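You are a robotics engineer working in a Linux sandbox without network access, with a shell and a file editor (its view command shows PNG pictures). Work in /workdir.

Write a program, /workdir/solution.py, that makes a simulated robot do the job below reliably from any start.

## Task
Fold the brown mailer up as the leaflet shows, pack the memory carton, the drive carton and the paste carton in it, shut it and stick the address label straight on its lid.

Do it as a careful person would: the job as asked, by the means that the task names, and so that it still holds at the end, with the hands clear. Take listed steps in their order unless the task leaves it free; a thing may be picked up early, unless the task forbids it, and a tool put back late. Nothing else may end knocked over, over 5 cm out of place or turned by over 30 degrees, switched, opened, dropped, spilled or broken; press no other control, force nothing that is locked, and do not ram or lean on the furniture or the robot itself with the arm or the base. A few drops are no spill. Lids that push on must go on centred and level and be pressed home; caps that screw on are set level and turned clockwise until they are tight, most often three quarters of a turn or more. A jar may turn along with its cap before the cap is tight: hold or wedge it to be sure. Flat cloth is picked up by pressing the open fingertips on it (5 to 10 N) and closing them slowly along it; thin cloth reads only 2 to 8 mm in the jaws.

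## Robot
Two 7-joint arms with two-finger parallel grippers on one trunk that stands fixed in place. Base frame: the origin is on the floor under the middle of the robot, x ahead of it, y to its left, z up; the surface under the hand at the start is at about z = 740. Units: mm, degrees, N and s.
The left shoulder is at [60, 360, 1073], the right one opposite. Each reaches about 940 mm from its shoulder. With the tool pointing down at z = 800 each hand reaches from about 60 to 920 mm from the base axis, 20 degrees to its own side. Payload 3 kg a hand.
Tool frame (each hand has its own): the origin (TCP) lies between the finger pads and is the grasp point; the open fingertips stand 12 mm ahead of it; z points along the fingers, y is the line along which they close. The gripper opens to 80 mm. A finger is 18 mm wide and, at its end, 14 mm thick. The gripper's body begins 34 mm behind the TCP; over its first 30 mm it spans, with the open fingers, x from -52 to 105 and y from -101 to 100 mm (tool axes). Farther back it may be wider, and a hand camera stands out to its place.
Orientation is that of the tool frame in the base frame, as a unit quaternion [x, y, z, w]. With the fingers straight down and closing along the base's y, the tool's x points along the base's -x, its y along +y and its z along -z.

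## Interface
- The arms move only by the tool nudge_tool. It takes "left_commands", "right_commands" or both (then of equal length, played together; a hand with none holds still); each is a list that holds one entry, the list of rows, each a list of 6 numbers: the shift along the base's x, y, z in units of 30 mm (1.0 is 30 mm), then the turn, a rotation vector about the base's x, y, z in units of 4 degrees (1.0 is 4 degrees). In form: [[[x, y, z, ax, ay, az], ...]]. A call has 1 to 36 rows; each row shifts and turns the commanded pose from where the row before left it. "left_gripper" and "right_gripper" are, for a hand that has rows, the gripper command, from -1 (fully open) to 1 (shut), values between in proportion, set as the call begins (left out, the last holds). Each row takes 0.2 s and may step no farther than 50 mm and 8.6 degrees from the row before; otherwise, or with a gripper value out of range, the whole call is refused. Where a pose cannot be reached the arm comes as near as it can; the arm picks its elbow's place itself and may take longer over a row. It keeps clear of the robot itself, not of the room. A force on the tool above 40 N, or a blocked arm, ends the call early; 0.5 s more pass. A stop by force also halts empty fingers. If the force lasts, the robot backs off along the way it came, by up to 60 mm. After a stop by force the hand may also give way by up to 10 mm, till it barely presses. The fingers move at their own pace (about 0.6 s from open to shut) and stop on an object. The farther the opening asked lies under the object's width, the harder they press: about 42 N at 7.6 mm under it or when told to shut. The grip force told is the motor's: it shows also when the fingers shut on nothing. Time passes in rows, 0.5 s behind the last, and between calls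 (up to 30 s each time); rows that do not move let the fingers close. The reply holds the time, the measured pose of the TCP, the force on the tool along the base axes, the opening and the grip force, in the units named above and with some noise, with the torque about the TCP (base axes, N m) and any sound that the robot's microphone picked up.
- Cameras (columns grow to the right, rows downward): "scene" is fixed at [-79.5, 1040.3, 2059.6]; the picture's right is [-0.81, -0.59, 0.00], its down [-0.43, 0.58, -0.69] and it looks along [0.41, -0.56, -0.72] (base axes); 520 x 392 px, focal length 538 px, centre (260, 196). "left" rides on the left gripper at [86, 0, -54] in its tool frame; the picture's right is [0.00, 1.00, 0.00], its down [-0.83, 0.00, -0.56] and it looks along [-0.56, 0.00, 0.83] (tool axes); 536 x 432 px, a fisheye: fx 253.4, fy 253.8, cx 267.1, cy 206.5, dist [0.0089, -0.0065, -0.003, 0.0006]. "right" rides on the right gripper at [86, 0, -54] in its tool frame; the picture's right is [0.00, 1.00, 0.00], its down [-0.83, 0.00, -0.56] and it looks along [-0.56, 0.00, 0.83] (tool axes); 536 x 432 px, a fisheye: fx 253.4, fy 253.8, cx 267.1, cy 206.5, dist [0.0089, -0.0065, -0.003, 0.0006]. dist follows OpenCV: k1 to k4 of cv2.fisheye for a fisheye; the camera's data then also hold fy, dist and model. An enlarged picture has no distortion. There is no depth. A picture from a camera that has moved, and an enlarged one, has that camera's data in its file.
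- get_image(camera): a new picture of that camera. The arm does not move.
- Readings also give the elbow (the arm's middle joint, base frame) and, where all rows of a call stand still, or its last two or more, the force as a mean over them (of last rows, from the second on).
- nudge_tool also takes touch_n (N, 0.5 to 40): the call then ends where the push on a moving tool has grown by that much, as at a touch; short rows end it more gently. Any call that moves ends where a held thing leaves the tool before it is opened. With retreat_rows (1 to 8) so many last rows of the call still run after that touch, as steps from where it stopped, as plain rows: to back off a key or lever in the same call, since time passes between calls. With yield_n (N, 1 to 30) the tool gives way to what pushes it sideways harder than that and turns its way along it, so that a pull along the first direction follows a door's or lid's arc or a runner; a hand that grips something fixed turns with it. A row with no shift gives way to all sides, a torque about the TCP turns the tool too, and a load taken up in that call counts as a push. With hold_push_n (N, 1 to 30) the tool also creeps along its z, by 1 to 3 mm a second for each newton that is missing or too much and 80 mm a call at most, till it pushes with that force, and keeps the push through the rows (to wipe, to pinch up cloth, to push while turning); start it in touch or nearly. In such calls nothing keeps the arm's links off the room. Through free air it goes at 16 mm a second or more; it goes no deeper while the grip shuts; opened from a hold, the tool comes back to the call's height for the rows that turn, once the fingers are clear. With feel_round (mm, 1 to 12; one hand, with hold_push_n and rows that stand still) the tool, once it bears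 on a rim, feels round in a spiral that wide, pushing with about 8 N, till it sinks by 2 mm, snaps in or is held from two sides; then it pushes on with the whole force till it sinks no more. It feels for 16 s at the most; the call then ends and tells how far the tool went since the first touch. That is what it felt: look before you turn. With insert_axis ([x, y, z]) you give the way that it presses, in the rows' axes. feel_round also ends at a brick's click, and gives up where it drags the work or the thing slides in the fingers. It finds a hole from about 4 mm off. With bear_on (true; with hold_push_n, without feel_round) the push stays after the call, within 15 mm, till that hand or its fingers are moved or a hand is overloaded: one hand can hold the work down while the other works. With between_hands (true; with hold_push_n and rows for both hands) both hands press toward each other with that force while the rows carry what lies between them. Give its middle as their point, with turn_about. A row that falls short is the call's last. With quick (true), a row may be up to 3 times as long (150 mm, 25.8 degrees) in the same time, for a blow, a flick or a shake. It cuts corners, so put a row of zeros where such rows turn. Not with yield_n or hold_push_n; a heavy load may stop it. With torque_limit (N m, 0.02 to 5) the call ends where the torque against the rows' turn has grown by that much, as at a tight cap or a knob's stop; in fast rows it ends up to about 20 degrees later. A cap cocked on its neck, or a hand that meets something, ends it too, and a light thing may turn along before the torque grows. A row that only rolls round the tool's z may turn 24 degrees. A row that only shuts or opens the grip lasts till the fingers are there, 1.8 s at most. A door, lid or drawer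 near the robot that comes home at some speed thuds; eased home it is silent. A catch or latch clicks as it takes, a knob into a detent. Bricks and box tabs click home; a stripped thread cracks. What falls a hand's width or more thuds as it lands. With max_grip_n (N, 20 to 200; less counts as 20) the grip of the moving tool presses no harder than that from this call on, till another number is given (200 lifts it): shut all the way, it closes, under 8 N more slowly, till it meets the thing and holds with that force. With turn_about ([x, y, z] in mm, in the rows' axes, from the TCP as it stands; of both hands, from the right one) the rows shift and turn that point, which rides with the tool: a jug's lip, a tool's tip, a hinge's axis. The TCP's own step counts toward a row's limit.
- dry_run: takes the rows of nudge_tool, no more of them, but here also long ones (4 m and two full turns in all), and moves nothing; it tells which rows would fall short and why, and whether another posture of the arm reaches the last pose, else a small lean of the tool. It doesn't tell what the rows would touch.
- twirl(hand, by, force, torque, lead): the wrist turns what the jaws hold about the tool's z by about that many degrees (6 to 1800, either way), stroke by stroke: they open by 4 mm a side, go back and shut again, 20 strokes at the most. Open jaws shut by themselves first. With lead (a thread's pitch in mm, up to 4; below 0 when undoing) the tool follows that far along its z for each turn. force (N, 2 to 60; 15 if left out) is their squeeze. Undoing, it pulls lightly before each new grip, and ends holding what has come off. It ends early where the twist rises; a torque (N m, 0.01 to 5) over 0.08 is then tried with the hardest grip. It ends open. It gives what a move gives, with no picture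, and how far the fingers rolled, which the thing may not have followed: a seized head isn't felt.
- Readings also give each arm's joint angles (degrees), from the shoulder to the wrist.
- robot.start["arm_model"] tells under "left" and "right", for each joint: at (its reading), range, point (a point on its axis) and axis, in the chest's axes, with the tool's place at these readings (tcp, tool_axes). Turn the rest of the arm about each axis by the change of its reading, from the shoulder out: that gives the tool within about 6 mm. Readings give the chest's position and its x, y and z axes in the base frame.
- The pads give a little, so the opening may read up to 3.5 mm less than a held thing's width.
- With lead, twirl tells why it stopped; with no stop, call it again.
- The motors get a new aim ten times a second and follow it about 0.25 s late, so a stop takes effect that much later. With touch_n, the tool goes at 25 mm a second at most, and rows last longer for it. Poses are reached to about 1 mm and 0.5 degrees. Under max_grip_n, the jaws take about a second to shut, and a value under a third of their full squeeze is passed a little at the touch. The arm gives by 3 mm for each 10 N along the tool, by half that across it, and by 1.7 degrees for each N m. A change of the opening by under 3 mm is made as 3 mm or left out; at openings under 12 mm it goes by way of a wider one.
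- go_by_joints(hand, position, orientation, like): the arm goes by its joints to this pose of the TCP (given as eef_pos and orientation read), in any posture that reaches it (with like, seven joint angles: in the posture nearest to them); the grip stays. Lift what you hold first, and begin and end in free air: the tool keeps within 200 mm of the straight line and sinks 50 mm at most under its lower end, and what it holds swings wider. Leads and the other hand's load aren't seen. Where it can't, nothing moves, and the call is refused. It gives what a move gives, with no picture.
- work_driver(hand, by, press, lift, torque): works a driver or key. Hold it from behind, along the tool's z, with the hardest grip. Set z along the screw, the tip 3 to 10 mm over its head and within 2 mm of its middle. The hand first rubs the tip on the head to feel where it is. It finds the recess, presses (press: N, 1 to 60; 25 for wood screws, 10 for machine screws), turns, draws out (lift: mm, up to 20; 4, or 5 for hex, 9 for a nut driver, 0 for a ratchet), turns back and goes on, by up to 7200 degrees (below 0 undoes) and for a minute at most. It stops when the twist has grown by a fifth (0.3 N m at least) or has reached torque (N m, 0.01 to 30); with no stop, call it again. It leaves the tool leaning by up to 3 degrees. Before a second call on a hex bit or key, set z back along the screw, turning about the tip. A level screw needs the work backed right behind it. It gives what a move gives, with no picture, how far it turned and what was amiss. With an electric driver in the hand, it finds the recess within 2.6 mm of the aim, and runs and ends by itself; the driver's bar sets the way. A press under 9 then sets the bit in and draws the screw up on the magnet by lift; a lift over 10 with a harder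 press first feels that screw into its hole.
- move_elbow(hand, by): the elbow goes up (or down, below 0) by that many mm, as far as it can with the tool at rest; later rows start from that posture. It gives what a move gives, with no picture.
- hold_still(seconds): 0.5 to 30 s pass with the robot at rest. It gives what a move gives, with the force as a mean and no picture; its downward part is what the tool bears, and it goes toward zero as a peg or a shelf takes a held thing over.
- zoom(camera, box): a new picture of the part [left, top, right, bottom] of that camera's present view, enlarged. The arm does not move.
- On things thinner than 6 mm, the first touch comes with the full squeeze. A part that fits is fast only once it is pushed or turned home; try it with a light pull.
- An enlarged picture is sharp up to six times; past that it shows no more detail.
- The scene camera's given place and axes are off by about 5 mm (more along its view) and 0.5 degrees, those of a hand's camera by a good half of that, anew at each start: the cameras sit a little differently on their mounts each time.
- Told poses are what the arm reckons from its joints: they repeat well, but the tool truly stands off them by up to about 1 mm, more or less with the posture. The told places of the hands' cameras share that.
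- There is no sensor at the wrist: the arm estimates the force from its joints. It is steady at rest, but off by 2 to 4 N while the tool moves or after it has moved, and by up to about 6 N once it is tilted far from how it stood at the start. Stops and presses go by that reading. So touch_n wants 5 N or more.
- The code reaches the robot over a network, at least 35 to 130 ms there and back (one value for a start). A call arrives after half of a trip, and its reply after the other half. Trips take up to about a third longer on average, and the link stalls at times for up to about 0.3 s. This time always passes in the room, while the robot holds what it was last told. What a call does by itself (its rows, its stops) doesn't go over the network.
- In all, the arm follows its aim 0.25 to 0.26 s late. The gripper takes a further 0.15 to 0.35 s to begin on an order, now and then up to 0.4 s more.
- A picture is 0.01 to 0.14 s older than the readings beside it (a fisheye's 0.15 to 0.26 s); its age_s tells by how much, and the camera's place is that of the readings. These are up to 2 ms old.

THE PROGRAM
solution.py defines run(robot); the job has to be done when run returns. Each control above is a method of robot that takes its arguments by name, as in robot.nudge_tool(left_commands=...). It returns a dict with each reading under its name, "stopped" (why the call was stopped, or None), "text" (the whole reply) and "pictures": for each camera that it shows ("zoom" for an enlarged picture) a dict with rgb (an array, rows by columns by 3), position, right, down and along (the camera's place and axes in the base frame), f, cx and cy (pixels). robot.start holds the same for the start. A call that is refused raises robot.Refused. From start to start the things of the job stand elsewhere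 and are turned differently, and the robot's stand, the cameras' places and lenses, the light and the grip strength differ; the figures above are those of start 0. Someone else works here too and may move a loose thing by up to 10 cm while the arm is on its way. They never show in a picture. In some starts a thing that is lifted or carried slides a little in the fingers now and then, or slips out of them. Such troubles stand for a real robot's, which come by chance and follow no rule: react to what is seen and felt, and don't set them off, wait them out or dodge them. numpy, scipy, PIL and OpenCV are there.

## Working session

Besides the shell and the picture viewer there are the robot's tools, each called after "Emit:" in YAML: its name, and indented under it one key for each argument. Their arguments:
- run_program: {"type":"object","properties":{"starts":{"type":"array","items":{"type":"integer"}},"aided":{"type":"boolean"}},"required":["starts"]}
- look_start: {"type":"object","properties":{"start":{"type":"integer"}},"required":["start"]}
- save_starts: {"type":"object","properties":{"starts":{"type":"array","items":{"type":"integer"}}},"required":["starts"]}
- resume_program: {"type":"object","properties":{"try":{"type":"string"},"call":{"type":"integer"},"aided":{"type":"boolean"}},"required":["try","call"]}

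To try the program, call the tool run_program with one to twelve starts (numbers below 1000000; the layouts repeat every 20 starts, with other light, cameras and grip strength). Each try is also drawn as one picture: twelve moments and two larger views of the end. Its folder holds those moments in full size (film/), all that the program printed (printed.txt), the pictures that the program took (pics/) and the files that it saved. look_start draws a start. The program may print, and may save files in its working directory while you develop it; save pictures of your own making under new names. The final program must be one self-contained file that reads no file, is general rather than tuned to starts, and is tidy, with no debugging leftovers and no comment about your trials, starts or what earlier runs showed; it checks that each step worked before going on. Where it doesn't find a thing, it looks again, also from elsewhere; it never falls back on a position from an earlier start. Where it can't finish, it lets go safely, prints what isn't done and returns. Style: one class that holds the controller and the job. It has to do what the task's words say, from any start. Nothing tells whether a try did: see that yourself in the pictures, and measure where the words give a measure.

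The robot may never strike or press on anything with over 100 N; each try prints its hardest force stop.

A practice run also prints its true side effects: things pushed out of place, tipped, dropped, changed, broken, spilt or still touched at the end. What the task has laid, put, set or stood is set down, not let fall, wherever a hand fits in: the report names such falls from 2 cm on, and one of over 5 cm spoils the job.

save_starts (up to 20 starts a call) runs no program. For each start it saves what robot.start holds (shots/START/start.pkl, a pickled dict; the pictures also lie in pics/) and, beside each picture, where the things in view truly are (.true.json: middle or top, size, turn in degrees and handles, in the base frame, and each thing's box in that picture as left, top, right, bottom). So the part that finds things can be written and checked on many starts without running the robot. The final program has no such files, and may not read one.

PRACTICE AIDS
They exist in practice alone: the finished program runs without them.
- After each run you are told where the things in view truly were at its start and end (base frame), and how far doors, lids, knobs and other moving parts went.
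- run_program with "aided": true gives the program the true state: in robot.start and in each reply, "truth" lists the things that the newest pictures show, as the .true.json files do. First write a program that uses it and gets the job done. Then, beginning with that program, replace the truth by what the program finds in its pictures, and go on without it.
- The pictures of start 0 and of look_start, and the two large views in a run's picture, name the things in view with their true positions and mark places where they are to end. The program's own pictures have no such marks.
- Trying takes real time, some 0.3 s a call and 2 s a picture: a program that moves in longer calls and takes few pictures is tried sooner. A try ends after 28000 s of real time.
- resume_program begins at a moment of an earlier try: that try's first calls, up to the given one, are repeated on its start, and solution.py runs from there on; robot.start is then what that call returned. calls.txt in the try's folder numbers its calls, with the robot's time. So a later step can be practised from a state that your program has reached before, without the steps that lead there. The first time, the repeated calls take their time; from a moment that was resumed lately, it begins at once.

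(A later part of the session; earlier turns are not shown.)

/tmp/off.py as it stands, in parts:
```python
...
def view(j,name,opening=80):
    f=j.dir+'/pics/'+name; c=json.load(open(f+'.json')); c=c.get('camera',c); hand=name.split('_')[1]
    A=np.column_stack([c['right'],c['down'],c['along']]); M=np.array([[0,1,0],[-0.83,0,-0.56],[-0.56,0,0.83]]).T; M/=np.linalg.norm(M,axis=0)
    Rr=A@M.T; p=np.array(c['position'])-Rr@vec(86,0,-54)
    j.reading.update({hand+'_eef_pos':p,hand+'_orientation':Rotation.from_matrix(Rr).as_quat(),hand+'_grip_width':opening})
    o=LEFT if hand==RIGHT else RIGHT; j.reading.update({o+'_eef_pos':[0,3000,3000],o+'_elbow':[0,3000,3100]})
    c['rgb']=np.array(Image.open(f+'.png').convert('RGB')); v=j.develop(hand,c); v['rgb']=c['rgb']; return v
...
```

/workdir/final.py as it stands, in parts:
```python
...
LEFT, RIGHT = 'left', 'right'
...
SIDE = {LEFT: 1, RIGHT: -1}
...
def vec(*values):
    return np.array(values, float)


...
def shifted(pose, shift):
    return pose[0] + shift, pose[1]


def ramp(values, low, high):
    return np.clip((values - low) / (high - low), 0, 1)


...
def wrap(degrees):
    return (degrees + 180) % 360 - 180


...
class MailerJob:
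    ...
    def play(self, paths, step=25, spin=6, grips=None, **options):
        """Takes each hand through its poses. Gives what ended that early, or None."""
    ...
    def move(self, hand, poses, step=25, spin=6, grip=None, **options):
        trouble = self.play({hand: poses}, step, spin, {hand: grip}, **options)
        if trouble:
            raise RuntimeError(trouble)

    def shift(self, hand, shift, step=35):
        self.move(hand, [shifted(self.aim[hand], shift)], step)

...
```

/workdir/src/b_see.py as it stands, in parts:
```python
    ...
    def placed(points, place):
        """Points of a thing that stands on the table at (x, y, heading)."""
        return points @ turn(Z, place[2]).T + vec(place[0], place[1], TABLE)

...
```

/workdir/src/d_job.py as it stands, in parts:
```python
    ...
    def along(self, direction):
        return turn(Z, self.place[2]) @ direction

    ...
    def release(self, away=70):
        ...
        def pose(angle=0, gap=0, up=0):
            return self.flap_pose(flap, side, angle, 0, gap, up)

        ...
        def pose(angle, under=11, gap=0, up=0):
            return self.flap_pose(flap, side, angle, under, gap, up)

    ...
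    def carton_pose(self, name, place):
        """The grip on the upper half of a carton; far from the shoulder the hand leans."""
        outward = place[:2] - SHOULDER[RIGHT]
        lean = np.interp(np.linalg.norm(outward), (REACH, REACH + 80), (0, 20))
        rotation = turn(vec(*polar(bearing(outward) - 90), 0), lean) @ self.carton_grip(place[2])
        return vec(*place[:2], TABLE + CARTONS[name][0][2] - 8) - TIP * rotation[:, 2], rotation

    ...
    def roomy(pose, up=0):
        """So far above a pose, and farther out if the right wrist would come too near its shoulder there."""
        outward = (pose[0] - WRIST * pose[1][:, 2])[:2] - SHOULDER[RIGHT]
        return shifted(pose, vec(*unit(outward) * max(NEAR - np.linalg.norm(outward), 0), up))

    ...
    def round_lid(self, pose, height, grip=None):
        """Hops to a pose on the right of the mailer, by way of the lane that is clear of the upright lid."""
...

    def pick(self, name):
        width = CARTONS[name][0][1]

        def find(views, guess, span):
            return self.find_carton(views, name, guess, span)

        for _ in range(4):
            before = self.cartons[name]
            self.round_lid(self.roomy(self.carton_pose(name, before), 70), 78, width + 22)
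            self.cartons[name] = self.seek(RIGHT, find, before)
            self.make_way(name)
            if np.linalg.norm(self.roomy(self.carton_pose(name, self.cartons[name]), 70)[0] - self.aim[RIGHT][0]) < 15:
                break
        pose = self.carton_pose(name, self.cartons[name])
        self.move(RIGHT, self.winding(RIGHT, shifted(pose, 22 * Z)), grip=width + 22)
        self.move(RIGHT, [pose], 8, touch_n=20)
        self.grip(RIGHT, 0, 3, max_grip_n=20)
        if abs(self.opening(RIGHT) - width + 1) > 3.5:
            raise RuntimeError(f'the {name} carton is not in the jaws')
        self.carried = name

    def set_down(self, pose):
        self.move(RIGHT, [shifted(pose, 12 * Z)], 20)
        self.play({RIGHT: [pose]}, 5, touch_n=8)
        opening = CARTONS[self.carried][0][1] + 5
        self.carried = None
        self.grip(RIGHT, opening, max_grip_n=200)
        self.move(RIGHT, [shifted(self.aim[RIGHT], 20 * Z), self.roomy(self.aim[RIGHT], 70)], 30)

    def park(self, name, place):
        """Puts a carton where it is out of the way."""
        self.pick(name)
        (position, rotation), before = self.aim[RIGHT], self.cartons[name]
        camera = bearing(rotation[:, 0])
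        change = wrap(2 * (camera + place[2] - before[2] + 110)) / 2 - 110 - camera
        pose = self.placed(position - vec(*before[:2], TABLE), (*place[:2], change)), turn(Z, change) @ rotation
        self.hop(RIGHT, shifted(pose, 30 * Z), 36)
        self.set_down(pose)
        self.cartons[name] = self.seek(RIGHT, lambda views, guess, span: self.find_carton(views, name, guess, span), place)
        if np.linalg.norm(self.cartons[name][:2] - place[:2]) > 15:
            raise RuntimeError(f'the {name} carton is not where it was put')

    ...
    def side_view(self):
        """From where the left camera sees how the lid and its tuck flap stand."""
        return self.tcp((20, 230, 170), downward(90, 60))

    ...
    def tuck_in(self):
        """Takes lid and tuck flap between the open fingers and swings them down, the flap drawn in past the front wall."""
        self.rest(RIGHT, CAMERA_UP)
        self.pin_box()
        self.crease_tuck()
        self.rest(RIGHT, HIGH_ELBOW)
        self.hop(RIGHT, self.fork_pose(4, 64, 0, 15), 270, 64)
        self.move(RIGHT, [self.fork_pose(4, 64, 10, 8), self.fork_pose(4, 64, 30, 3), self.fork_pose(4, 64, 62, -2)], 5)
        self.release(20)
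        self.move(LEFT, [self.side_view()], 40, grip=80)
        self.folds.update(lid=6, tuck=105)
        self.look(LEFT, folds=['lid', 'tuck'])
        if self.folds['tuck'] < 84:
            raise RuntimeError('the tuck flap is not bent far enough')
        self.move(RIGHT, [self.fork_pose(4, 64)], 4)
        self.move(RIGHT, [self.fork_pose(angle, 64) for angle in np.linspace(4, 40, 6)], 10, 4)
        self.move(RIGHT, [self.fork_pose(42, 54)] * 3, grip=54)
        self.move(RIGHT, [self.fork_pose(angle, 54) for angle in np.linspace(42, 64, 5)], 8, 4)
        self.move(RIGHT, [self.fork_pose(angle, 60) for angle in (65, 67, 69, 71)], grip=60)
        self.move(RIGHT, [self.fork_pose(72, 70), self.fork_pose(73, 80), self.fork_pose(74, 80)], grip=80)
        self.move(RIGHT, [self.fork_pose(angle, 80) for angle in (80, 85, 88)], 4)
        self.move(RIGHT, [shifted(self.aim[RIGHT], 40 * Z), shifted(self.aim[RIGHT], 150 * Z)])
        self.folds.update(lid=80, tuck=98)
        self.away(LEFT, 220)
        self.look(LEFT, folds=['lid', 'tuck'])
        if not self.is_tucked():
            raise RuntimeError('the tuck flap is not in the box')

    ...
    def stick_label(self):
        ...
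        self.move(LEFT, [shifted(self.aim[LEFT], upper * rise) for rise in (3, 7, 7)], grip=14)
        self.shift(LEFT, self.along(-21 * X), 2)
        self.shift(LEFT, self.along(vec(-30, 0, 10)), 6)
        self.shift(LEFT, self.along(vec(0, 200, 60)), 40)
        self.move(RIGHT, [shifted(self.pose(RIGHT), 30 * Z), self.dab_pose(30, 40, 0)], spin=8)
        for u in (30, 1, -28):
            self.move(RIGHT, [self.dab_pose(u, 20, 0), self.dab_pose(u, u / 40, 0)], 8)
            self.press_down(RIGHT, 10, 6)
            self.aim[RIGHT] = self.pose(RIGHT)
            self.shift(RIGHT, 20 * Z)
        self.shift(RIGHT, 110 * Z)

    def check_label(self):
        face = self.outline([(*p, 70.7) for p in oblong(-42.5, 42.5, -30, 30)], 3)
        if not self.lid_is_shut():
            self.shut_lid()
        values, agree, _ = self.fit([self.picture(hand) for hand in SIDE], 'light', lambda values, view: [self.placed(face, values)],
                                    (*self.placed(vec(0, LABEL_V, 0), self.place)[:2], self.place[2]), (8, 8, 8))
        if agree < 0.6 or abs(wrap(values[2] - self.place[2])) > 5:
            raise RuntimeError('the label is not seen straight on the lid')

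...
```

```bash
cd /workdir; cat src/b_see.py; cat src/c_plan.py
```

```text
    # ---- Pictures ----

    def develop(self, hand, picture):
        """A picture with its colour maps, its camera's data and the parts that the robot hides."""
        rgb = np.asarray(picture['rgb'], np.float32)
        white = np.median(rgb[-22:-4, 200:336].reshape(-1, 3), axis=0)
        view = {key: picture[key] for key in ('f', 'fy', 'cx', 'cy', 'dist')}
        view.update(hand=hand, at=vec(*picture['position']),
                    axes=np.column_stack([picture[key] for key in ('right', 'down', 'along')]))
        logs = np.log(cv2.GaussianBlur(rgb * (white.mean() / white), (0, 0), 0.7) + 10)
        patch = logs[20:290:3, 110:430:3].reshape(-1, 3)
        greys = patch[np.ptp(patch, axis=1) < 0.16]
        if len(greys) > 500:
            logs -= np.median(greys - greys.mean(1, keepdims=True), axis=0)
        red, green, blue = logs.transpose(2, 0, 1)
        view['logs'] = logs
        view['card'] = ramp(red - blue, 0.06, 0.42) * ramp(green - blue - 0.5 * (red - green), -0.02, 0.06) \
            * ramp(red - green, -0.06, 0.02)
        view['memory'] = ramp(green - np.maximum(red, blue), 0.08, 0.24)
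        view['drive'] = ramp(np.minimum(blue - green, (blue - red) / 2), 0.04, 0.18)
        view['paste'] = ramp(red - green - 1.5 * np.maximum(green - blue, 0), 0.05, 0.22)
        for name in CARTONS:
            view[name] = np.maximum(view[name], ndimage.binary_erosion(ndimage.binary_fill_holes(view[name] > 0.5)))
        view['light'] = ramp(np.exp(logs.mean(2) - np.median(patch)), 0.45, 1.55)
        hidden = np.ones(red.shape, np.uint8)
        cv2.circle(hidden, (int(view['cx']), int(view['cy'])), 262, 0, -1)
        hidden[[0, 1, -2, -1]] = hidden[:, [0, 1, -2, -1]] = 1
        view['round'] = 1 - hidden.astype(np.float32)
        for owner in HAND.values():
            balls = self.balls(self.pose(owner), self.opening(owner))
            if owner == hand:
                balls = balls[balls[:, 3] < 45][:-1]
            else:
                arm = np.linspace(balls[-2, :3], self.reading[owner + '_elbow'], 8)
                balls = np.vstack([balls, np.column_stack([arm, np.full(8, 85)])])
            spots = self.project(view, balls[:, :3])
            sizes = np.arcsin(np.minimum(balls[:, 3] / np.linalg.norm(balls[:, :3] - view['at'], axis=1), 1))
            for spot, size in zip(spots, sizes):
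                cv2.circle(hidden, (int(spot[0]), int(spot[1])), int(1.05 * view['f'] * size + 2), 1, -1)
        view['seen'] = 1 - hidden.astype(np.float32)
        return view

    @staticmethod
    def balls(pose, opening):
        """Balls (x, y, z, radius) that cover a hand: fingers, body, wrist and, last, the camera."""
        parts = [(0, s * (opening / 2 + 7 + 12 * t), 5 - 38 * t, 13 + 5 * t) for s in (1, -1) for t in np.linspace(0, 1, 4)]
        parts += [(0, y, -67, 44) for y in np.linspace(-68, 68, 5)]
        parts += [(0, 0, -118, 70), (0, 0, -165, 62), (0, 0, -215, 62), (88, 0, -54, 25)]
        parts = np.array(parts, float)
        return np.column_stack([parts[:, :3] @ pose[1].T + pose[0], parts[:, 3]])

    def project(self, view, points):
        """Pixels of base-frame points in a fisheye view, allowing for how the camera sits on its mount."""
        mount = self.mounts[view['hand']]
        local = ((points - view['at']) @ view['axes'] - mount[:3]) @ turn(mount[3:], 1)
        radius = np.hypot(local[..., 0], local[..., 1]) + 1e-9
        angle = np.arctan2(radius, local[..., 2])
        bent = angle * np.polyval([*view['dist'][::-1], 1], np.minimum(angle, 1.4) ** 2) / radius
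        return np.stack([view['cx'] - 0.5 + view['f'] * bent * local[..., 0],
                         view['cy'] - 0.5 + view['fy'] * bent * local[..., 1]], axis=-1)

    @staticmethod
    def sample(image, pixels, order=1):
        return ndimage.map_coordinates(image, [pixels[..., 1], pixels[..., 0]], order=order)

    @staticmethod
    def outline(corners, step=4.0):
        """Points along a closed polygon."""
        corners = np.array(corners, float)
        return np.vstack([np.linspace(a, b, int(np.linalg.norm(b - a) / step) + 1, endpoint=False)
                          for a, b in zip(corners, np.roll(corners, -1, axis=0))])

    @staticmethod
    def spread(faces, step):
        """Points inside convex faces."""
        points = np.vstack([face.mean(0) + share * (face - face.mean(0)) for face in faces for share in (0.3, 0.6, 0.88)])
        return points[np.unique(np.round(points / step), axis=0, return_index=True)[1]]

    @staticmethod
    def placed(points, place):
        """Points of a thing that stands on the table at (x, y, heading)."""
        return points @ turn(Z, place[2]).T + vec(place[0], place[1], TABLE)

    def mailer_faces(self, folds, eye=None):
        """Outline of each panel in the mailer's frame: the face that shows from the eye, else the middle."""
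        moves, faces = {}, {}
        for name, (parent, crease, axis, _) in PANELS.items():
            rotation, shift = moves.get(parent, (np.eye(3), np.zeros(3)))
            if parent:
                bend, pivot = turn(axis, folds.get(name, 0)), vec(*crease, HALF)
                rotation, shift = rotation @ bend, shift + rotation @ (pivot - bend @ pivot)
            moves[name] = rotation, shift
            faces[name] = self.rims[name] @ rotation.T + shift
            if eye is not None:
                faces[name] += HALF * np.sign((eye - faces[name][0]) @ rotation[:, 2]) * rotation[:, 2]
        return faces

    def carton_faces(self, size):
        """The coloured faces of a carton; a white stripe runs along its top."""
        a, b, height = size[0] / 2, size[1] / 2, size[2]
        foot = oblong(-a, a, -b, b)
        faces = [[(*p, height) for p in oblong(-a, a, -0.2 * b, b)]]
        faces += [[(*p, 0), (*q, 0), (*q, height), (*p, height)] for p, q in zip(foot, foot[1:] + foot[:1])]
        return [self.outline(face, 3) for face in faces]

    def locate(self, views, colour, shape, inside, outside, guess, span, step, tries=4):
        """Looks for a thing within the span (x, y, heading) of the guess.

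        The inside points should show the colour and the outside ones should not. Gives its place
        and a score, which is above 0.5 for a good match.
        """
        maps = [(cv2.GaussianBlur(view[colour], (0, 0), 1.5) * 2 - 1) * view['seen'] for view in views]
        points = np.vstack([inside, outside])
        weights = np.r_[np.full(len(inside), 0.5 / len(inside)), np.full(len(outside), -0.5 / len(outside))]

        def ranked(centre, span, step):
            xs, ys, headings = (c + np.arange(-int(s / d), int(s / d) + 1) * d for c, s, d in zip(centre, span, step))
            shifts = np.stack(np.meshgrid(xs, ys, [TABLE], indexing='ij'), axis=-1).reshape(-1, 1, 3)
            scores = np.array([sum(self.sample(image, self.project(view, points @ turn(Z, heading).T + shifts), 0) @ weights
                                   for view, image in zip(views, maps)) for heading in headings])
            return [(scores[k].max(), vec(*shifts[scores[k].argmax(), 0, :2], wrap(headings[k])))
                    for k in np.argsort(-scores.max(1))]

        step, found = vec(*step), []
        for _, start in ranked(guess, span, step)[:tries]:
            start = ranked(start, step * 1.01, step / 3)[0][1]
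            place, agree, _ = self.fit(views, colour, shape, start, (10, 10, 8))
            seen = sum(self.sample(view['seen'], self.project(view, self.placed(points, place)), 0) @ abs(weights) for view in views)
            found.append(((ranked(place, (0, 0, 0), step)[0][0] / max(seen, 0.4) + agree) / 2, place))
        score, place = max(found, key=lambda entry: entry[0])
        return place, score

    def edges(self, view, colour, faces, reach):
        """Where the picture has the edges that belong to the silhouette of the faces.

        Gives the indices of the outline points that found one, their normals and the edges' offsets
        along them, and how many points were looking.
        """
        rings = [self.project(view, face) for face in faces]
        filled = np.zeros(view['seen'].shape, np.uint8)
        for ring in rings:
            cv2.fillPoly(filled, [np.round(ring * 8).astype(np.int32)], 1, shift=3)
        pixels = np.vstack(rings)
        tangents = np.vstack([np.roll(ring, -1, axis=0) - np.roll(ring, 1, axis=0) for ring in rings])
        normals = tangents[:, ::-1] * (1, -1) / (np.linalg.norm(tangents, axis=1, keepdims=True) + 1e-9)
        ahead, behind = (sum(self.sample(filled, pixels + s * k * normals, 0).astype(int) for k in (2, 4)) for s in (1, -1))
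        normals *= np.sign(behind - ahead)[:, None]
        steps = np.arange(-reach - 3, reach + 3.1, 0.5)
        lines = pixels[:, None] + steps[:, None] * normals[:, None]
        index = np.flatnonzero((abs(behind - ahead) == 2) & (self.sample(view['seen'], lines, 0).min(1) > 0))
        slope = -ndimage.gaussian_filter1d(self.sample(view[colour], lines[index]), 2, axis=1, order=1, mode='nearest')
        peak = (slope * np.exp(-0.5 * (steps / reach) ** 2))[:, 5:-5].argmax(1) + 5
        before, top, after = (slope[np.arange(len(index)), peak + k] for k in (-1, 0, 1))
        found = (top > (0.02 if colour == 'light' else 0.04)) & (top > 0.97 * np.maximum(before, after))
        offsets = steps[peak] + np.clip(0.25 * (after - before) / np.maximum(2 * top - before - after, 1e-6), -0.5, 0.5)
        keep = index[found]
        return keep, normals[keep], (pixels[keep] * normals[keep]).sum(1) + offsets[found], len(index)

    def fit(self, views, colour, shape, guess, slack, reaches=(10, 5, 3, 2)):
        """Fits the values of shape(values, view), a list of faces, to the edges of a colour map.

        The slack tells how far each value may be off. Gives the values, the share of the outline that
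        agrees with them, and how uncertain each value remains.
        """
        guess, slack = np.array(guess, float), np.array(slack, float)
        values = guess.copy()
        for reach in reaches:
            matches = [self.edges(view, colour, shape(values, view), reach) for view in views]

            def misses(trial):
                return np.concatenate([(self.project(view, np.vstack(shape(trial, view))[keep]) * normals).sum(1) - aims
                                       for view, (keep, normals, aims, _) in zip(views, matches)])

            miss = misses(values)
            slopes = np.column_stack([(misses(values + nudge) - miss) / 0.05 for nudge in 0.05 * np.eye(len(values))])
            change = np.zeros(len(values))
            for scale in np.geomspace(reach, reach / 4, 5):
                weights = 0.3 / (1 + ((miss + slopes @ change) / scale) ** 2) ** 2
                normal = slopes.T * weights @ slopes + np.diag(slack ** -2)
                change = -np.linalg.solve(normal, slopes.T * weights @ miss + (values - guess) / slack ** 2)
            values = values + change
        agree = np.count_nonzero(abs(misses(values)) < 1.6) / max(sum(match[3] for match in matches), 25)
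        return values, agree, np.sqrt(np.diag(np.linalg.inv(normal)))

    def mailer_shape(self, values, view, folds):
        eye = (view['at'] - vec(values[0], values[1], TABLE)) @ turn(Z, values[2])
        return [self.placed(face, values) for face in self.mailer_faces(folds, eye).values()]

    def calibrate(self, views, place):
        """Finds how both cameras sit on their mounts from views of the flat blank, and the blank's place."""
        def shape(values, view):
            self.mounts = {LEFT: values[3:9], RIGHT: values[9:]}
            return self.mailer_shape(values, view, {})

        values, agree, _ = self.fit(views, 'card', shape, [*place, *np.zeros(12)],
                                    [30, 30, 10] + [3, 3, 3, 0.35, 0.35, 0.35] * 2, (10, 6, 4, 3, 2, 2))
        return values[:3], agree

    def find_mailer(self, views, guess, span):
        faces = self.mailer_faces(self.folds).values()
        low, high = np.vstack(list(faces)).min(0) - 25, np.vstack(list(faces)).max(0) + 25
        outside = self.outline([(*p, 0) for p in oblong(low[0], high[0], low[1], high[1])], 60)
        return self.locate(views, 'card', lambda values, view: self.mailer_shape(values, view, self.folds),
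                           self.spread(faces, 28), outside, guess, span, (24, 24, 10), 2)

    def silhouette(self, view, place, folds):
        filled = np.zeros(view['seen'].shape, np.uint8)
        for face in self.mailer_shape(place, view, folds):
            cv2.fillPoly(filled, [np.round(self.project(view, face) * 8).astype(np.int32)], 1, shift=3)
        return filled

    def overlap(self, views, place):
        """How well the mailer at a place covers the card that the views show near it, from 0 to 1."""
        shared = either = 0
        for view in views:
            filled = self.silhouette(view, place, self.folds)
            near = cv2.dilate(filled, np.ones((31, 31), np.uint8)) * view['seen']
            card = np.maximum(view['card'], filled * np.max([view[name] for name in CARTONS], axis=0)) > 0.4
            shared += (near * (card & (filled > 0))).sum()
            either += (near * (card | (filled > 0))).sum()
        return shared / max(either, 2000)

    def scan(self, views, names):
        """The angles of the named folds, in coarse steps, at which the mailer's silhouette covers the card best."""
        gains = [(np.minimum(view['card'], 0.8) - 0.4) * view['seen'] for view in views]

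        def score(angles):
            folds = {**self.folds, **dict(zip(names, angles))}
            return sum((self.silhouette(view, self.place, folds) * gain).sum() for view, gain in zip(views, gains)) \
                - 0.5 * sum(abs(folds[name] - self.folds[name]) for name in names)

        expected = tuple(self.folds[name] for name in names)
        return dict(zip(names, max([expected, *itertools.product(range(0, 121, 12), repeat=len(names))], key=score)))

    def refine(self, views, slack, folds=()):
        """Fits the mailer's place and the named folds; the raised lid and its flaps may be a little off meanwhile."""
        names = [*folds, *(name for name in LOOSE if name not in folds and self.folds['back'] > 25)]
        values = self.fit(views, 'card', lambda values, view: self.mailer_shape(values, view, {**self.folds, **dict(zip(names, values[3:]))}),
                          [*self.place, *(self.folds[name] for name in names)],
                          [slack, slack, slack / 2] + [8 if name in folds else LOOSE[name] for name in names])[0]
        self.place = values[:3]
        self.folds.update(zip(folds, values[3:]))

    def look(self, *hands, folds=()):
        """Updates the mailer's place and the named folds from new pictures. Gives how far it was from its last place."""
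        views, before = [self.picture(hand) for hand in hands], self.place
        self.refine(views, 6)
        if self.overlap(views, self.place) < 0.8:
            self.place = max(self.place, self.find_mailer(views, before, (125, 125, 40))[0], key=lambda place: self.overlap(views, place))
        if folds:
            self.folds.update(self.scan(views, folds))
            self.refine(views, 4, folds)
        if self.overlap(views, self.place) < 0.65:
            self.place = before
            raise RuntimeError('the mailer is not seen')
        if self.holder:
            self.hold(self.holder, self.held_by)
        return self.distance(before, self.place)

    @staticmethod
    def distance(place, other):
        return np.hypot(*(place - other)[:2]) + 1.5 * abs(wrap(place[2] - other[2]))

    def find_carton(self, views, name, guess, span):
        length, width, height = CARTONS[name][0]
        faces = self.carton_faces(CARTONS[name][0])
        outside = self.outline([(*p, height / 2) for p in oblong(-length / 2 - 14, length / 2 + 14, -width / 2 - 14, width / 2 + 14)], 14)
        return self.locate(views, name, lambda values, view: [self.placed(face, values) for face in faces],
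                           self.spread(faces, 11), outside, guess, (span, span, 170), (12, 12, 20))

    def find_label(self, views, guess, span):
        """The label lies on the black feeder; its heading runs from its free end toward the feeder."""
        face = self.outline([(*p, LABEL_HEIGHT) for p in oblong(-42.5, 42.5, -30, 30)], 3)
        dark = [(u, v, LABEL_HEIGHT) for u in range(-2, 95, 12) for v in range(-48, 49, 12) if abs(v) > 38 or u > 50]
        return self.locate(views, 'light', lambda values, view: [self.placed(face, values)],
                           self.spread([face], 11), dark, guess, span, (14, 14, 14), 6)

    def map_table(self, views):
        """Finds the table's near and right edges and where the bare table ends at the back."""
        ring = self.placed(self.outline([(*p, 0) for p in oblong(-100, 270, -200, 200)], 10), self.place)
        votes = np.zeros(GRID.shape[:2])
        for view in views:
            logs = cv2.GaussianBlur(view['logs'], (0, 0), 1.2)
            slope = np.hypot(*(cv2.Sobel(logs, cv2.CV_32F, 1 - k, k) / 8 for k in (0, 1))).max(2)
            smooth = (slope < 0.015) & (view['seen'] > 0) & (view['card'] < 0.3)
            patches, _ = ndimage.label(ndimage.binary_opening(smooth, iterations=2))
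            hits = np.bincount(self.sample(patches, self.project(view, ring), 0), minlength=patches.max() + 1)
            hits[0] = 0
            bare = ndimage.binary_dilation((hits >= 4)[patches], iterations=3)
            pixels = self.project(view, GRID)
            votes += self.sample(view['seen'], pixels, 0) * (3.0 * self.sample(bare, pixels, 0) - 2)
        bare = ndimage.binary_opening(votes > 0, iterations=2)
        things = np.vstack([self.carton_rim(name, place) for name, place in self.cartons.items()]
                           + [self.placed(self.rims['floor'], self.place)])
        self.near_edge, self.right_edge = (self.table_edge(views, things.min(0), axis) for axis in (0, 1))
        things = np.vstack([things, self.feeder_rim(), *(self.placed(rim, self.place) for rim in self.rims.values())])
        bare[tuple(np.clip((things - GRID[0, 0])[:, :2] // CELL, 0, np.subtract(bare.shape, 1)).astype(int).T)] = True
        ends = ndimage.grey_closing(np.where(bare, GRID[..., 0], 0).max(0), 30)
        self.back = np.column_stack([ends, GRID[0, :, 1:]])[(ends > things[:, 0].mean()) & (GRID[0, :, 1] > self.right_edge + 35)][::2]

    def table_edge(self, views, corner, axis):
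        """The first straight edge that crosses an axis, going down that axis from a point on the table."""
        down, across = np.eye(3)[axis], np.eye(3)[1 - axis]
        lines = vec(*corner[:2], TABLE) - np.arange(-5, 200, 2.5)[:, None, None] * down + np.linspace(0, 550, 60)[:, None] * across
        marks = counts = shown = 0
        for view in views:
            inner, outer = (self.project(view, lines + k * down) for k in (5, -5))
            seen = self.sample(view['seen'], inner, 0) * self.sample(view['seen'], outer, 0)
            things = np.max([view[name] for name in CARTONS], axis=0)
            bare = seen * (self.sample(np.maximum(view['card'], things), inner, 0) < 0.3) * (self.sample(things, outer, 0) < 0.3)
            contrast = np.max([abs(self.sample(logs, inner) - self.sample(logs, outer)) for logs in view['logs'].transpose(2, 0, 1)], axis=0)
            marks, counts, shown = marks + (bare * ramp(contrast, 0.02, 0.08)).sum(1), counts + bare.sum(1), shown + seen.sum(1)
        return lines[np.argmax(marks / np.maximum(counts, 0.4 * shown + 10) > 0.6), 0, axis] - 5

    def carton_rim(self, name, place, room=0):
        length, width, _ = CARTONS[name][0]
        return self.placed(self.outline([(*p, 0) for p in oblong(-length / 2, length / 2, -width / 2 - room, width / 2 + room)], 12), place)

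    def feeder_rim(self):
        half = [(-43, 30), (-19, 30), (-19, 60), (100, 60)]
        return self.placed(self.outline([(*p, 0) for p in half + mirrored(half, 1, -1)[::-1]], 12), self.label)

    # ---- Room to work ----

    @staticmethod
    def zone(polygons):
        """Distance to a set of polygons in the mailer's frame, below zero inside, on a raster of 2 mm."""
        free = np.ones((600, 600), np.uint8)
        for polygon in polygons:
            cv2.fillPoly(free, [np.round(np.array(polygon) / 2 + 300).astype(np.int32)], 0)
        return 2 * (ndimage.distance_transform_edt(free) - ndimage.distance_transform_edt(1 - free))

    @staticmethod
    def gaps(zone, points, places):
        """Distances from base-frame points to a zone, with the mailer at each of the places."""
        offsets = (points[:, 0] - places[..., :1]) + 1j * (points[:, 1] - places[..., 1:2])
        local = offsets * np.exp(-1j * np.radians(places[..., 2:]))
        return zone[tuple(np.clip(part / 2 + 300.5, 0, 599).astype(int) for part in (local.imag, local.real))]

    @staticmethod
    def carton_grip(heading):
        return downward(wrap(2 * (heading + 110)) / 2 - 110, 5)

    def route(self, goals, bulge):
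        """Places that the blank passes on its way to each goal."""
        shares = np.linspace(0, 1, 13)[1:, None]
        change = goals[..., None, :] - self.place
        change[..., 2] = wrap(change[..., 2])
        return self.place + shares * change + np.sin(np.pi * shares) * vec(*bulge, 0)

    def plan(self):
        """Chooses where to fold the blank, its way there, and new places for cartons that are in the way."""
        blank, hands, fingers, lid = (self.zone(polygons) for polygons in (BLANK, BLANK + HANDS, BLANK + FINGERS, BESIDE_BOX))
        goals = np.stack(np.meshgrid(np.arange(400, 601, 10.0), np.arange(-160, 261, 10.0), np.arange(-20, 31, 5.0)), -1).reshape(-1, 3)
        feeder = self.feeder_rim()
        costs = (((goals - WORK_PLACE) / (40, 110, 15)) ** 2).sum(1)
        costs += 12 * lack(10, abs(goals[:, 2] - 0.06 * goals[:, 1])) ** 2
        for side, hand in HAND.items():
            for u, v, wanted, weight in WRISTS:
                wrists = goals[:, :2] + polar(goals[:, 2], u, side * v).T
                costs += weight * lack(np.linalg.norm(wrists - SHOULDER[hand], axis=1), wanted) ** 2
        costs += lack(self.gaps(hands, feeder, goals).min(1), 18) ** 2 + lack(self.gaps(hands, self.back, goals).min(1), 5) ** 2
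        for corner in oblong(-40, 30, -240, 240) + oblong(-90, 30, -100, 100):
            spots = goals[:, :2] + polar(goals[:, 2], *corner).T
            costs += lack(spots[:, 0] - self.near_edge, 0) ** 2 + lack(spots[:, 1] - self.right_edge, 15) ** 2
        goals, costs = goals[np.argsort(costs)[:1500]], np.sort(costs)[:1500]
        in_way = {name: (self.gaps(fingers, self.carton_rim(name, place), goals).min(1) < 7)
                  | (self.gaps(lid, place[None], goals)[:, 0] < 0)
                  | (np.linalg.norm(place[:2] - SHOULDER[RIGHT]) > REACH + 15) for name, place in self.cartons.items()}
        options = []
        for bulge in [(0, 0)] + [polar(angle, size) for size in (35, 70, 110) for angle in range(0, 360, 45)]:
            routes = self.route(goals, bulge)
            total = costs + np.hypot(*bulge) / 40 + lack(routes[..., 0].min(1) - self.near_edge, 35) ** 2
            for points, wanted in ((feeder, 8), (self.back, 0)):
                wanted = min(wanted, self.gaps(blank, points, self.place).min())
                total += lack(self.gaps(blank, points, routes).min((1, 2)), wanted) ** 2
            moved = {name: in_way[name] | (self.gaps(blank, self.carton_rim(name, place), routes).min((1, 2)) < 5)
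                     for name, place in self.cartons.items()}
            total += 1.5 * sum(moved.values())
            options += [(total[k], routes[k], [name for name in moved if moved[name][k]]) for k in np.argsort(total)[:300]]
        options.sort(key=lambda option: option[0])
        for _, route, names in options[:1] + options[1:40:3] + options[40:3000:25]:
            places = dict(self.cartons)
            for name in names:
                places[name] = self.parking(name, places, route, blank, fingers, lid)
                if places[name] is None:
                    break
            else:
                return route, {name: places[name] for name in names}
        raise RuntimeError('there is no room to fold the mailer')

    def parking(self, name, places, route, blank, fingers, lid):
        """The nearest place where a carton is out of the way and easy to pick up again, or None."""
        spots = GRID[::2, ::2].reshape(-1, 3)
        reach = np.linalg.norm(spots[:, :2] - SHOULDER[RIGHT], axis=1)
        keep = (reach < REACH - 10) & (self.gaps(lid, spots, route[-1]) > 8) & (self.gaps(fingers, spots, route[-1]) > 20)
        keep &= ((spots - vec(*route[-1, :2], TABLE)) @ turn(Z, route[-1, 2]))[:, 1] < -120
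        keep &= spots[:, 0] < np.interp(spots[:, 1], self.back[:, 1], ndimage.minimum_filter1d(self.back[:, 0], 21)) - 70
        spots, best = spots[keep & (spots[:, 0] > self.near_edge) & (spots[:, 1] > self.right_edge)], (np.inf, None)
        for heading in range(0, 180, 30):
            rims, rooms = (spots[:, None] + self.carton_rim(name, (0, 0, heading), room) * (1, 1, 0) for room in (0, 22))

            def gap(zone, where, points=rims):
                return self.gaps(zone, points.reshape(-1, 3), where).reshape(len(where), *points.shape[:2]).min((0, 2))

            free = (rims[..., 0].min(1) > self.near_edge + 5) & (rims[..., 1].min(1) > self.right_edge + 5)
            cramp = NEAR - np.linalg.norm((spots - WRIST * self.carton_grip(heading)[:, 2])[:, :2] - SHOULDER[RIGHT], axis=1)
            free &= cramp < 86
            free &= (gap(fingers, route[-1:]) > 12) & (gap(blank, np.vstack([self.place, route])) > 12)
            for other, place in places.items():
                if other != name:
                    length, width, _ = CARTONS[other][0]
                    local = abs((rooms - vec(*place[:2], TABLE)) @ turn(Z, place[2]))
                    free &= np.maximum(local[..., 0] - length / 2, local[..., 1] - width / 2).min(1) > 14
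            costs = np.linalg.norm(spots[:, :2] - places[name][:2], axis=1) + abs(wrap(2 * (heading - places[name][2]))) / 6
            costs += 4 * np.maximum(cramp - 15, 0)
            if free.any() and costs[free].min() < best[0]:
                best = costs[free].min(), vec(*spots[free][costs[free].argmin(), :2], heading)
        return best[1]

    def box_place(self):
        """Where the packed box suits both arms and leaves them room."""
        goals = np.stack(np.meshgrid(np.arange(420, 561, 10.0), np.arange(-120, 201, 10.0), (0, 5, 10)), -1).reshape(-1, 3)
        zone = self.zone(SHUTTING)
        costs = (((goals - BOX_PLACE) / (20, 50, 6)) ** 2).sum(1)
        costs += lack(self.gaps(zone, self.feeder_rim(), goals).min(1), 15) ** 2 + lack(self.gaps(zone, self.back, goals).min(1), 0) ** 2 / 4
        costs += lack(goals[:, 0] - self.near_edge, 60) ** 2 + lack(goals[:, 1] - self.right_edge, 130) ** 2
        return goals[costs.argmin()]
```

```bash
cd /workdir; python - <<'EOF'
import re
def sub(path, old, new):
    s = open(path).read()
    assert s.count(old) == 1, (path, old, s.count(old))
    open(path, 'w').write(s.replace(old, new))
sub('src/b_see.py', """        view['card'] = ramp(red - blue, 0.06, 0.42) * ramp(green - blue - 0.5 * (red - green), -0.02, 0.06) \\
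            * ramp(red - green, -0.06, 0.02)
""", """        view['pale'] = 1 - ramp(red - blue, 0.06, 0.42)
        view['card'] = (1 - view['pale']) * ramp(green - blue - 0.5 * (red - green), -0.02, 0.06) * ramp(red - green, -0.06, 0.02)
""")
sub('src/d_job.py', """for hand in SIDE], 'light', lambda values, view: [self.placed(face, values)],""", """for hand in SIDE], 'pale', lambda values, view: [self.placed(face, values)],""")
sub('src/d_job.py', """if agree < 0.6 or abs(wrap(values[2] - self.place[2])) > 5:""", """if agree < 0.45 or abs(wrap(values[2] - self.place[2])) > 5:""")
sub('src/d_job.py', """    def pick(self, name):
        width""", """    def pick(self, name):
        \"\"\"Lifts a carton off the table. Gives the pose in which it was gripped.\"\"\"
        width""")
sub('src/d_job.py', """            raise RuntimeError(f'the {name} carton is not in the jaws')
        self.carried = name
""", """            raise RuntimeError(f'the {name} carton is not in the jaws')
        self.carried, pose = name, self.aim[RIGHT]
        self.move(RIGHT, [shifted(pose, 20 * Z), self.roomy(pose, 30)])
        return pose
""")
sub('src/d_job.py', """        self.pick(name)
        (position, rotation), before = self.aim[RIGHT], self.cartons[name]
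""", """        (position, rotation), before = self.pick(name), self.cartons[name]
""")
sub('src/d_job.py', """            self.aim[RIGHT] = self.pose(RIGHT)
            self.round_lid(shifted(self.carton_pose(self.carried, self.cartons[self.carried]), 30 * Z), 100)
            self.set_down(self.carton_pose(self.carried, self.cartons[self.carried]))
""", """            self.aim[RIGHT], pose = self.pose(RIGHT), self.carton_pose(self.carried, self.cartons[self.carried])
            self.play({RIGHT: [self.roomy(self.aim[RIGHT])]})
            self.round_lid(self.roomy(pose, 30), 100)
            self.set_down(pose)
""")
sub('src/d_job.py', """        self.release(20)
        self.move(LEFT, [self.side_view()], 40, grip=80)
""", """        self.release(20)
        self.shift(LEFT, self.along(vec(-10, 55, 5)))
        self.move(LEFT, [self.side_view()], 40, grip=80)
""")
EOF
cat /tmp/lab2.py | head -50; cat src/res.sh; cat src/overlay.py
```

```text
exec(open('/tmp/lab.py').read())
from multiprocessing import Pool
def one(run):
    j=job(run)
    if 'Not done: shut' in open(j.dir+'/printed.txt').read() or 'Not done: pack' in open(j.dir+'/printed.txt').read() or 'Not done: make' in open(j.dir+'/printed.txt').read(): return run
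    N=sorted(f.split('/')[-1][:-4] for f in glob.glob(j.dir+'/pics/*.png') if '/000' not in f)
    V=[view(j,n) for n in N[:2]]; p,_=j.find_mailer(V,(500,50,0),(260,330,175)); calib(j,p)
    boxed(j); j.folds.update(lid=91,tuck=88); V=[view(j,n) for n in N[-2:]]
    j.place=j.find_mailer(V,(490,0,5),(60,100,12))[0]; j.refine(V,6); j.refine(V,4,['lid','tuck'])
    face = j.outline([(*p, 70.7) for p in oblong(-42.5, 42.5, -30, 30)], 3)
    g=(*j.placed(vec(0, LABEL_V, 0), j.place)[:2], j.place[2]); out=[run]
    k=[i for i,n in enumerate(N) if 'right' in n and 'right' in N[i-1] and 'right' in N[i-2]][-1]
    W=view(j,N[k]); W['seen']=W['round']
    for v in V+[W]:
        r,gr,b=v['logs'].transpose(2,0,1); v['pale']=1-ramp(r-b,0.06,0.42); v['mix']=(v['pale']+v['light'])/2
    for c in ('light','pale','mix'):
        val,agree,_=j.fit(V,c,lambda values, view: [j.placed(face, values)],g,(8,8,8)); out.append(f'{c} {agree:.2f} {wrap(val[2]-j.place[2]):4.1f}')
    position,rotation=j.label_pose(55,53,25); face=j.outline([(x, 0, z) for z, x in oblong(-7, 78, -30, 30)], 3)
    def shape(values, view):
        hanging = face @ (turn(Y, values[2]) @ turn(X, values[3])).T + (values[0], 0, values[1] + TIP)
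        return [hanging @ rotation.T + position]
    for c in ('light','pale','mix'):
        val,agree,_=max((j.fit([W], c, shape, (0, 0, skew, 0), (6, 6, 10, 6)) for skew in (0, -12, 12)), key=lambda fit: fit[1]); out.append(f'{agree:.2f} '+','.join(f'{x:.0f}' for x in val[:3]))
    return ' | '.join(out)
if __name__=='__main__':
    for l in Pool(6).map(one,sorted(d.split('/')[-1] for a in sys.argv[1:] for d in glob.glob('/workdir/runs/'+a+'*'))): print(l[4:])
#!/bin/bash
# res.sh run n 'first step' ['extra code']
cd /workdir; code=$(python3 - "$@" <<'P'
import sys,glob,base64
d=glob.glob('/workdir/runs/'+sys.argv[1]+'*')[0]
b=base64.b64encode(open(f'{d}/state{int(sys.argv[2]):03d}.pkl','rb').read()).decode()
print(f"import base64\nDev.state=pickle.loads(base64.b64decode('{b}'))\nDev.first={sys.argv[3]!r}\nDev.override=True")
print(sys.argv[4] if len(sys.argv)>4 else '')
P
); src/build.sh dev "$code"


import pickle, sys, time, traceback
from PIL import Image
np.set_printoptions(precision=1, suppress=True, linewidth=200)
TRUE = {'front': 'front wall', 'back': 'back wall', 'lid': 'lid', 'tuck': 'tuck flap'}
for _n in HAND.values():
    TRUE.update({f'{_n} front ear': f'{_n} front ear', f'{_n} back ear': f'{_n} back ear', f'{_n} wing': f'{_n} lid wing',
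                 f'{_n} outer': f'{_n} outer wall', f'{_n} top': f'{_n} wall top', f'{_n} inner': f'{_n} inner wall'})
KEEP = ('mounts', 'place', 'folds', 'holder', 'held_by', 'anchor', 'cartons', 'carried', 'label', 'near_edge', 'right_edge', 'back', 'work_place', 'aim', 'postures', 'packing')


class Done(BaseException):
    pass


class Dev(MailerJob):
    override, first, last, state, keep_pictures = False, None, None, None, True

    def __init__(s, robot):
        robot.start.setdefault('arm_model', ARM)
        s.T, s.now, s.n, s.out, s.meta, s.notes = {}, [], 0, open('log.txt', 'w'), [], []
        super().__init__(robot)
        s.truth(robot.start)
        if s.state:
            s.n, state = s.state
            for k, v in state.items(): setattr(s, k, v)

    def log(s, *a):
        print(f"[{s.n}] t{s.reading['time']:.0f}", *a, file=s.out, flush=True)

    def note(s, *a):
        s.log('**', *a); s.notes.append(f'[{s.n}]' + ' '.join(map(str, a))[:90])

    def truth(s, r):
        t = r.get('truth')
        if t:
            t = t['things'] if isinstance(t, dict) else t
            s.now = [x['name'].replace('brown mailer ', '') for x in t]
            for n, x in zip(s.now, t):
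                if n in s.T and (n == 'brown mailer' or 'carton' in n or 'label' in n) and hasattr(s, 'carried'):
                    d = vec(*x['centre']) - s.T[n]['centre']
                    if np.linalg.norm(d) > 15 and not (s.carried and s.carried in n) and not (s.held_by in ('front', 'wall')) and not ('carton' in n and (s.folds['left wing'] > 60 or s.packing and s.packing in n)):
                        s.note('JUMP', n, d)
            s.T.update(zip(s.now, t))

    def true_place(s):
        m = s.T.get('brown mailer')
        return vec(*m['centre'][:2], wrap(m['yaw'] + 90)) if m and 'brown mailer' in s.now else None

    def angles(s):
        ab = lambda n: ''.join(w[0] for w in n.split()).upper()
        p = s.true_place()
        return ' '.join(f"{ab(n)}={s.T[n]['now']:.0f}" for n in sorted(s.now) if 'now' in s.T[n] and abs(s.T[n]['now']) > 1.6) + \
            ('' if p is None or s.place is None else f" |err {s.place - p} t{s.T['brown mailer']['tilt']}")

    def call(s, control, **a):
        s.n += 1
        where = '/'.join(f.name for f in traceback.extract_stack()[:-1] if f.name not in ('play', 'move', 'call', 'run', 'work', 'attempt', 'shift', '<module>', '<lambda>', '<listcomp>'))
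        before = [(s.pose(h)[0], s.force(h)) for h in SIDE]
        r = super().call(control, **a); s.truth(r)
        hands = [h for h in SIDE if h + '_commands' in a or a.get('hand') == h]
        if hands:
            f = lambda v, n=0: ','.join(f'{x:.{n}f}' for x in v)
            loc = (lambda p: p) if s.place is None else s.local
            extra = ' / '.join(l for l in r['text'].split('\n') if 'heard' in l or 'short by' in l or 'leant' in l)[:200]
            s.log('/'.join(where.split('/')[-3:]), *[f"{h[0]}({f(loc(s.pose(h)[0]), 1)}) F({f(s.force(h) @ turn(Z, 0 if s.place is None else s.place[2]))}) w{s.opening(h):.0f} j{f(s.reading[h + '_joint angles'])} e{f(s.reading[h + '_elbow'])}" for h in hands], s.angles(), extra)
            if 'seat_wall' in where:
                for h in hands:
                    if h + ' inner wall' in s.now and h + ' wall top' in s.now:
                        a, b, c = (s.T[f'{h} {k}']['now'] for k in ('outer wall', 'wall top', 'inner wall'))
                        tip = vec(98, HALF) + polar(a, 68.3) + polar(a + b, 6.8) + polar(a + b + c, 67.4)
                        s.log(f"SEAT {h[0]} w{s.opening(h):.1f} z{s.local(s.pose(h)[0])[2]:.1f} F{s.force(h)[2]:.0f} {a:.1f}/{b:.1f}/{c:.1f} tip {tip[0]:.1f},{tip[1]:.1f} BW{s.T['back wall']['now']:.0f}", '!' * r['text'].count('click'))
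            if r['stopped'] and 'held thing' in r['stopped']: s.log('HELD', r['stopped'][8:40], before, [(s.pose(h)[0], s.force(h)) for h in SIDE])
            if r['stopped'] and 'as was asked' not in r['stopped'] and not ('held thing' in r['stopped'] and not s.carried): s.note('STOP', where.split('/')[-1], r['stopped'][11:75])
            elif 'short by' in extra: s.note('SHORT', '/'.join(where.split('/')[-2:]), extra[:60])
        return r

    def develop(s, hand, picture):
        if s.keep_pictures:
            Image.fromarray(np.asarray(picture['rgb']).astype(np.uint8)).save(f'v{s.n:03d}.png')
            s.meta.append(dict(n=s.n, hand=hand, picture={k: v for k, v in picture.items() if k != 'rgb'}, by=[f.name for f in traceback.extract_stack()[-7:-2]],
                               reading={k: v for k, v in s.reading.items() if k.startswith(('left', 'right'))}, place=s.place, folds=dict(s.folds),
                               mounts=dict(s.mounts), truth=dict(s.T), now=list(s.now)))
        return super().develop(hand, picture)

    def overlap(s, views, place):
        s.iou = super().overlap(views, place); s.ious.append(round(float(s.iou), 2))
        return s.iou

    def look(s, *hands, folds=()):
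        s.ious, before, nominal = [], s.place, dict(s.folds)
        try: moved = super().look(*hands, folds=folds)
        except RuntimeError:
            s.note('UNSEEN', s.ious)
            if not s.override: raise
            moved = 0
        p = s.true_place()
        s.log('LOOK', hands, s.ious, f'moved {moved:.1f}', '' if p is None else f'err {s.place - p}', *[f"{n} {s.folds[n]:.0f}/{s.T.get(TRUE[n], {}).get('now', -99):.0f}" for n in folds])
        if p is not None and s.distance(s.place, p) > 6.5:
            s.note('PLACE', s.place - p)
            if s.override:
                s.place = p; moved = s.distance(before, p)
                if s.holder: s.hold(s.holder, s.held_by)
        for n in folds:
            if TRUE[n] in s.now and abs(s.T[TRUE[n]]['now'] - s.folds[n]) > 12:
                s.note('FOLD', n, f"{s.folds[n]:.0f}/{s.T[TRUE[n]]['now']:.0f}")
                if s.override: s.folds[n] = s.T[TRUE[n]]['now']
            elif TRUE[n] not in s.now and s.override and 'outer' not in n: s.folds[n] = nominal[n]
        return moved

    def find_carton(s, views, name, guess, span):
        p, score = super().find_carton(views, name, guess, span); t = s.T.get(name + ' carton')
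        s.log('CARTON', name, p, f'{score:.2f}', t and (p - vec(*t['centre'][:2], t['yaw']), t['tilt']))
        return p, score

    def find_label(s, views, guess, span):
        p, score = super().find_label(views, guess, span); t = s.T.get('address label')
        s.log('LABEL', p, f'{score:.2f}', t and p - vec(*t['centre'][:2], t['yaw'] + 90))
        return p, score

    def plan(s):
        r = super().plan(); s.log('PLAN', s.place, '->', r[0][-1], r[1], s.near_edge, s.right_edge)
        return r

    def label_slip(s):
        try: slip = super().label_slip()
        except RuntimeError:
            s.note('NOLABEL')
            if not s.override: raise
            slip = np.zeros(3); s.carried = 'label'
        s.log('SLIP', slip, s.T.get('address label'))
        return slip

    def attempt(s, what, step, *a, **k):
        if s.first:
            if not what.startswith(s.first): return
            s.first = None
        pickle.dump((s.n, {k: getattr(s, k) for k in KEEP if hasattr(s, k)}), open(f'state{s.n:03d}.pkl', 'wb'))
        s.log('=====', what)
        if s.last and what.startswith(s.last): raise Done
        def logged(*a):
            try: return step(*a)
            except RuntimeError as e: s.note('FAIL', what, e); raise
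        return super().attempt(what, logged, *a, **k)


def run(robot):
    job = Dev(robot)
    out, sys.stdout = sys.stdout, job.out
    try: job.work()
    except Done: pass
    except Exception: job.note('CRASH'); traceback.print_exc(file=job.out)
    finally:
        sys.stdout = out; job.log('END', job.angles()); pickle.dump(job.meta, open('meta.pkl', 'wb'))
        print(job.n, 'calls,', len(job.notes), 'notes')

ARM = {'left': {'at': [12.95, 3.97, 7.38, 114.14, -0.55, 61.99, 20.58], 'range': [[-164.0, 164.0], [-99.0, 99.0], [-164.0, 164.0], [6.0, 174.0], [-164.0, 164.0], [-33.0, 179.0], [-209.0, 119.0]], 'point': [[60.0, 360.0, 0.0], [60.0, 360.0, 0.0], [81.3, 355.1, 315.2], [158.5, 326.5, 309.6], [512.3, 194.5, 201.7], [512.3, 194.5, 201.7], [594.6, 163.6, 94.6]], 'axis': [[0.0, 0.0, -1.0], [0.2241, 0.9746, 0.0], [-0.0674, 0.0155, -0.9976], [0.3471, 0.9378, -0.0089], [-0.8261, 0.3102, 0.4705], [0.3513, 0.9363, -0.0004], [0.0011, 0.0, 1.0]], 'slides': [False, False, False, False, False, False, False], 'tcp': [594.5, 163.6, -5.4], 'tool_axes': [[-1.0, -0.0003, 0.0011], [-0.0003, 1.0, 0.0], [-0.0011, 0.0, -1.0]]}, 'right': {'at': [2.83, -3.36, 1.77, 132.37, 0.13, 50.99, 4.47], 'range': [[-164.0, 164.0], [-99.0, 99.0], [-164.0, 164.0], [6.0, 174.0], [-164.0, 164.0], [-33.0, 179.0], [-209.0, 119.0]], 'point': [[60.0, -360.0, 0.0], [60.0, -360.0, 0.0], [41.5, -360.9, 315.5], [123.6, -354.3, 320.3], [472.8, -326.6, 142.7], [472.8, -326.6, 142.7], [560.5, -319.7, 35.7]], 'axis': [[0.0, 0.0, 1.0], [-0.0494, 0.9988, 0.0], [-0.0585, -0.0029, 0.9983], [-0.0801, 0.9968, -0.0018], [0.7746, 0.0611, -0.6294], [-0.0787, 0.9969, -0.0001], [0.0001, -0.0001, -1.0]], 'slides': [False, False, False, False, False, False, False], 'tcp': [560.6, -319.7, -64.3], 'tool_axes': [[-1.0, -0.0008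, -0.0001], [-0.0008, 1.0, -0.0001], [0.0001, -0.0001, -1.0]]}}


def peek(s):
    keep = s.place, dict(s.folds)
    s.folds.update(lid=36, tuck=120); s.look(RIGHT, folds=['lid', 'tuck'])
    s.place, s.folds = keep
Dev.peek = peek
```

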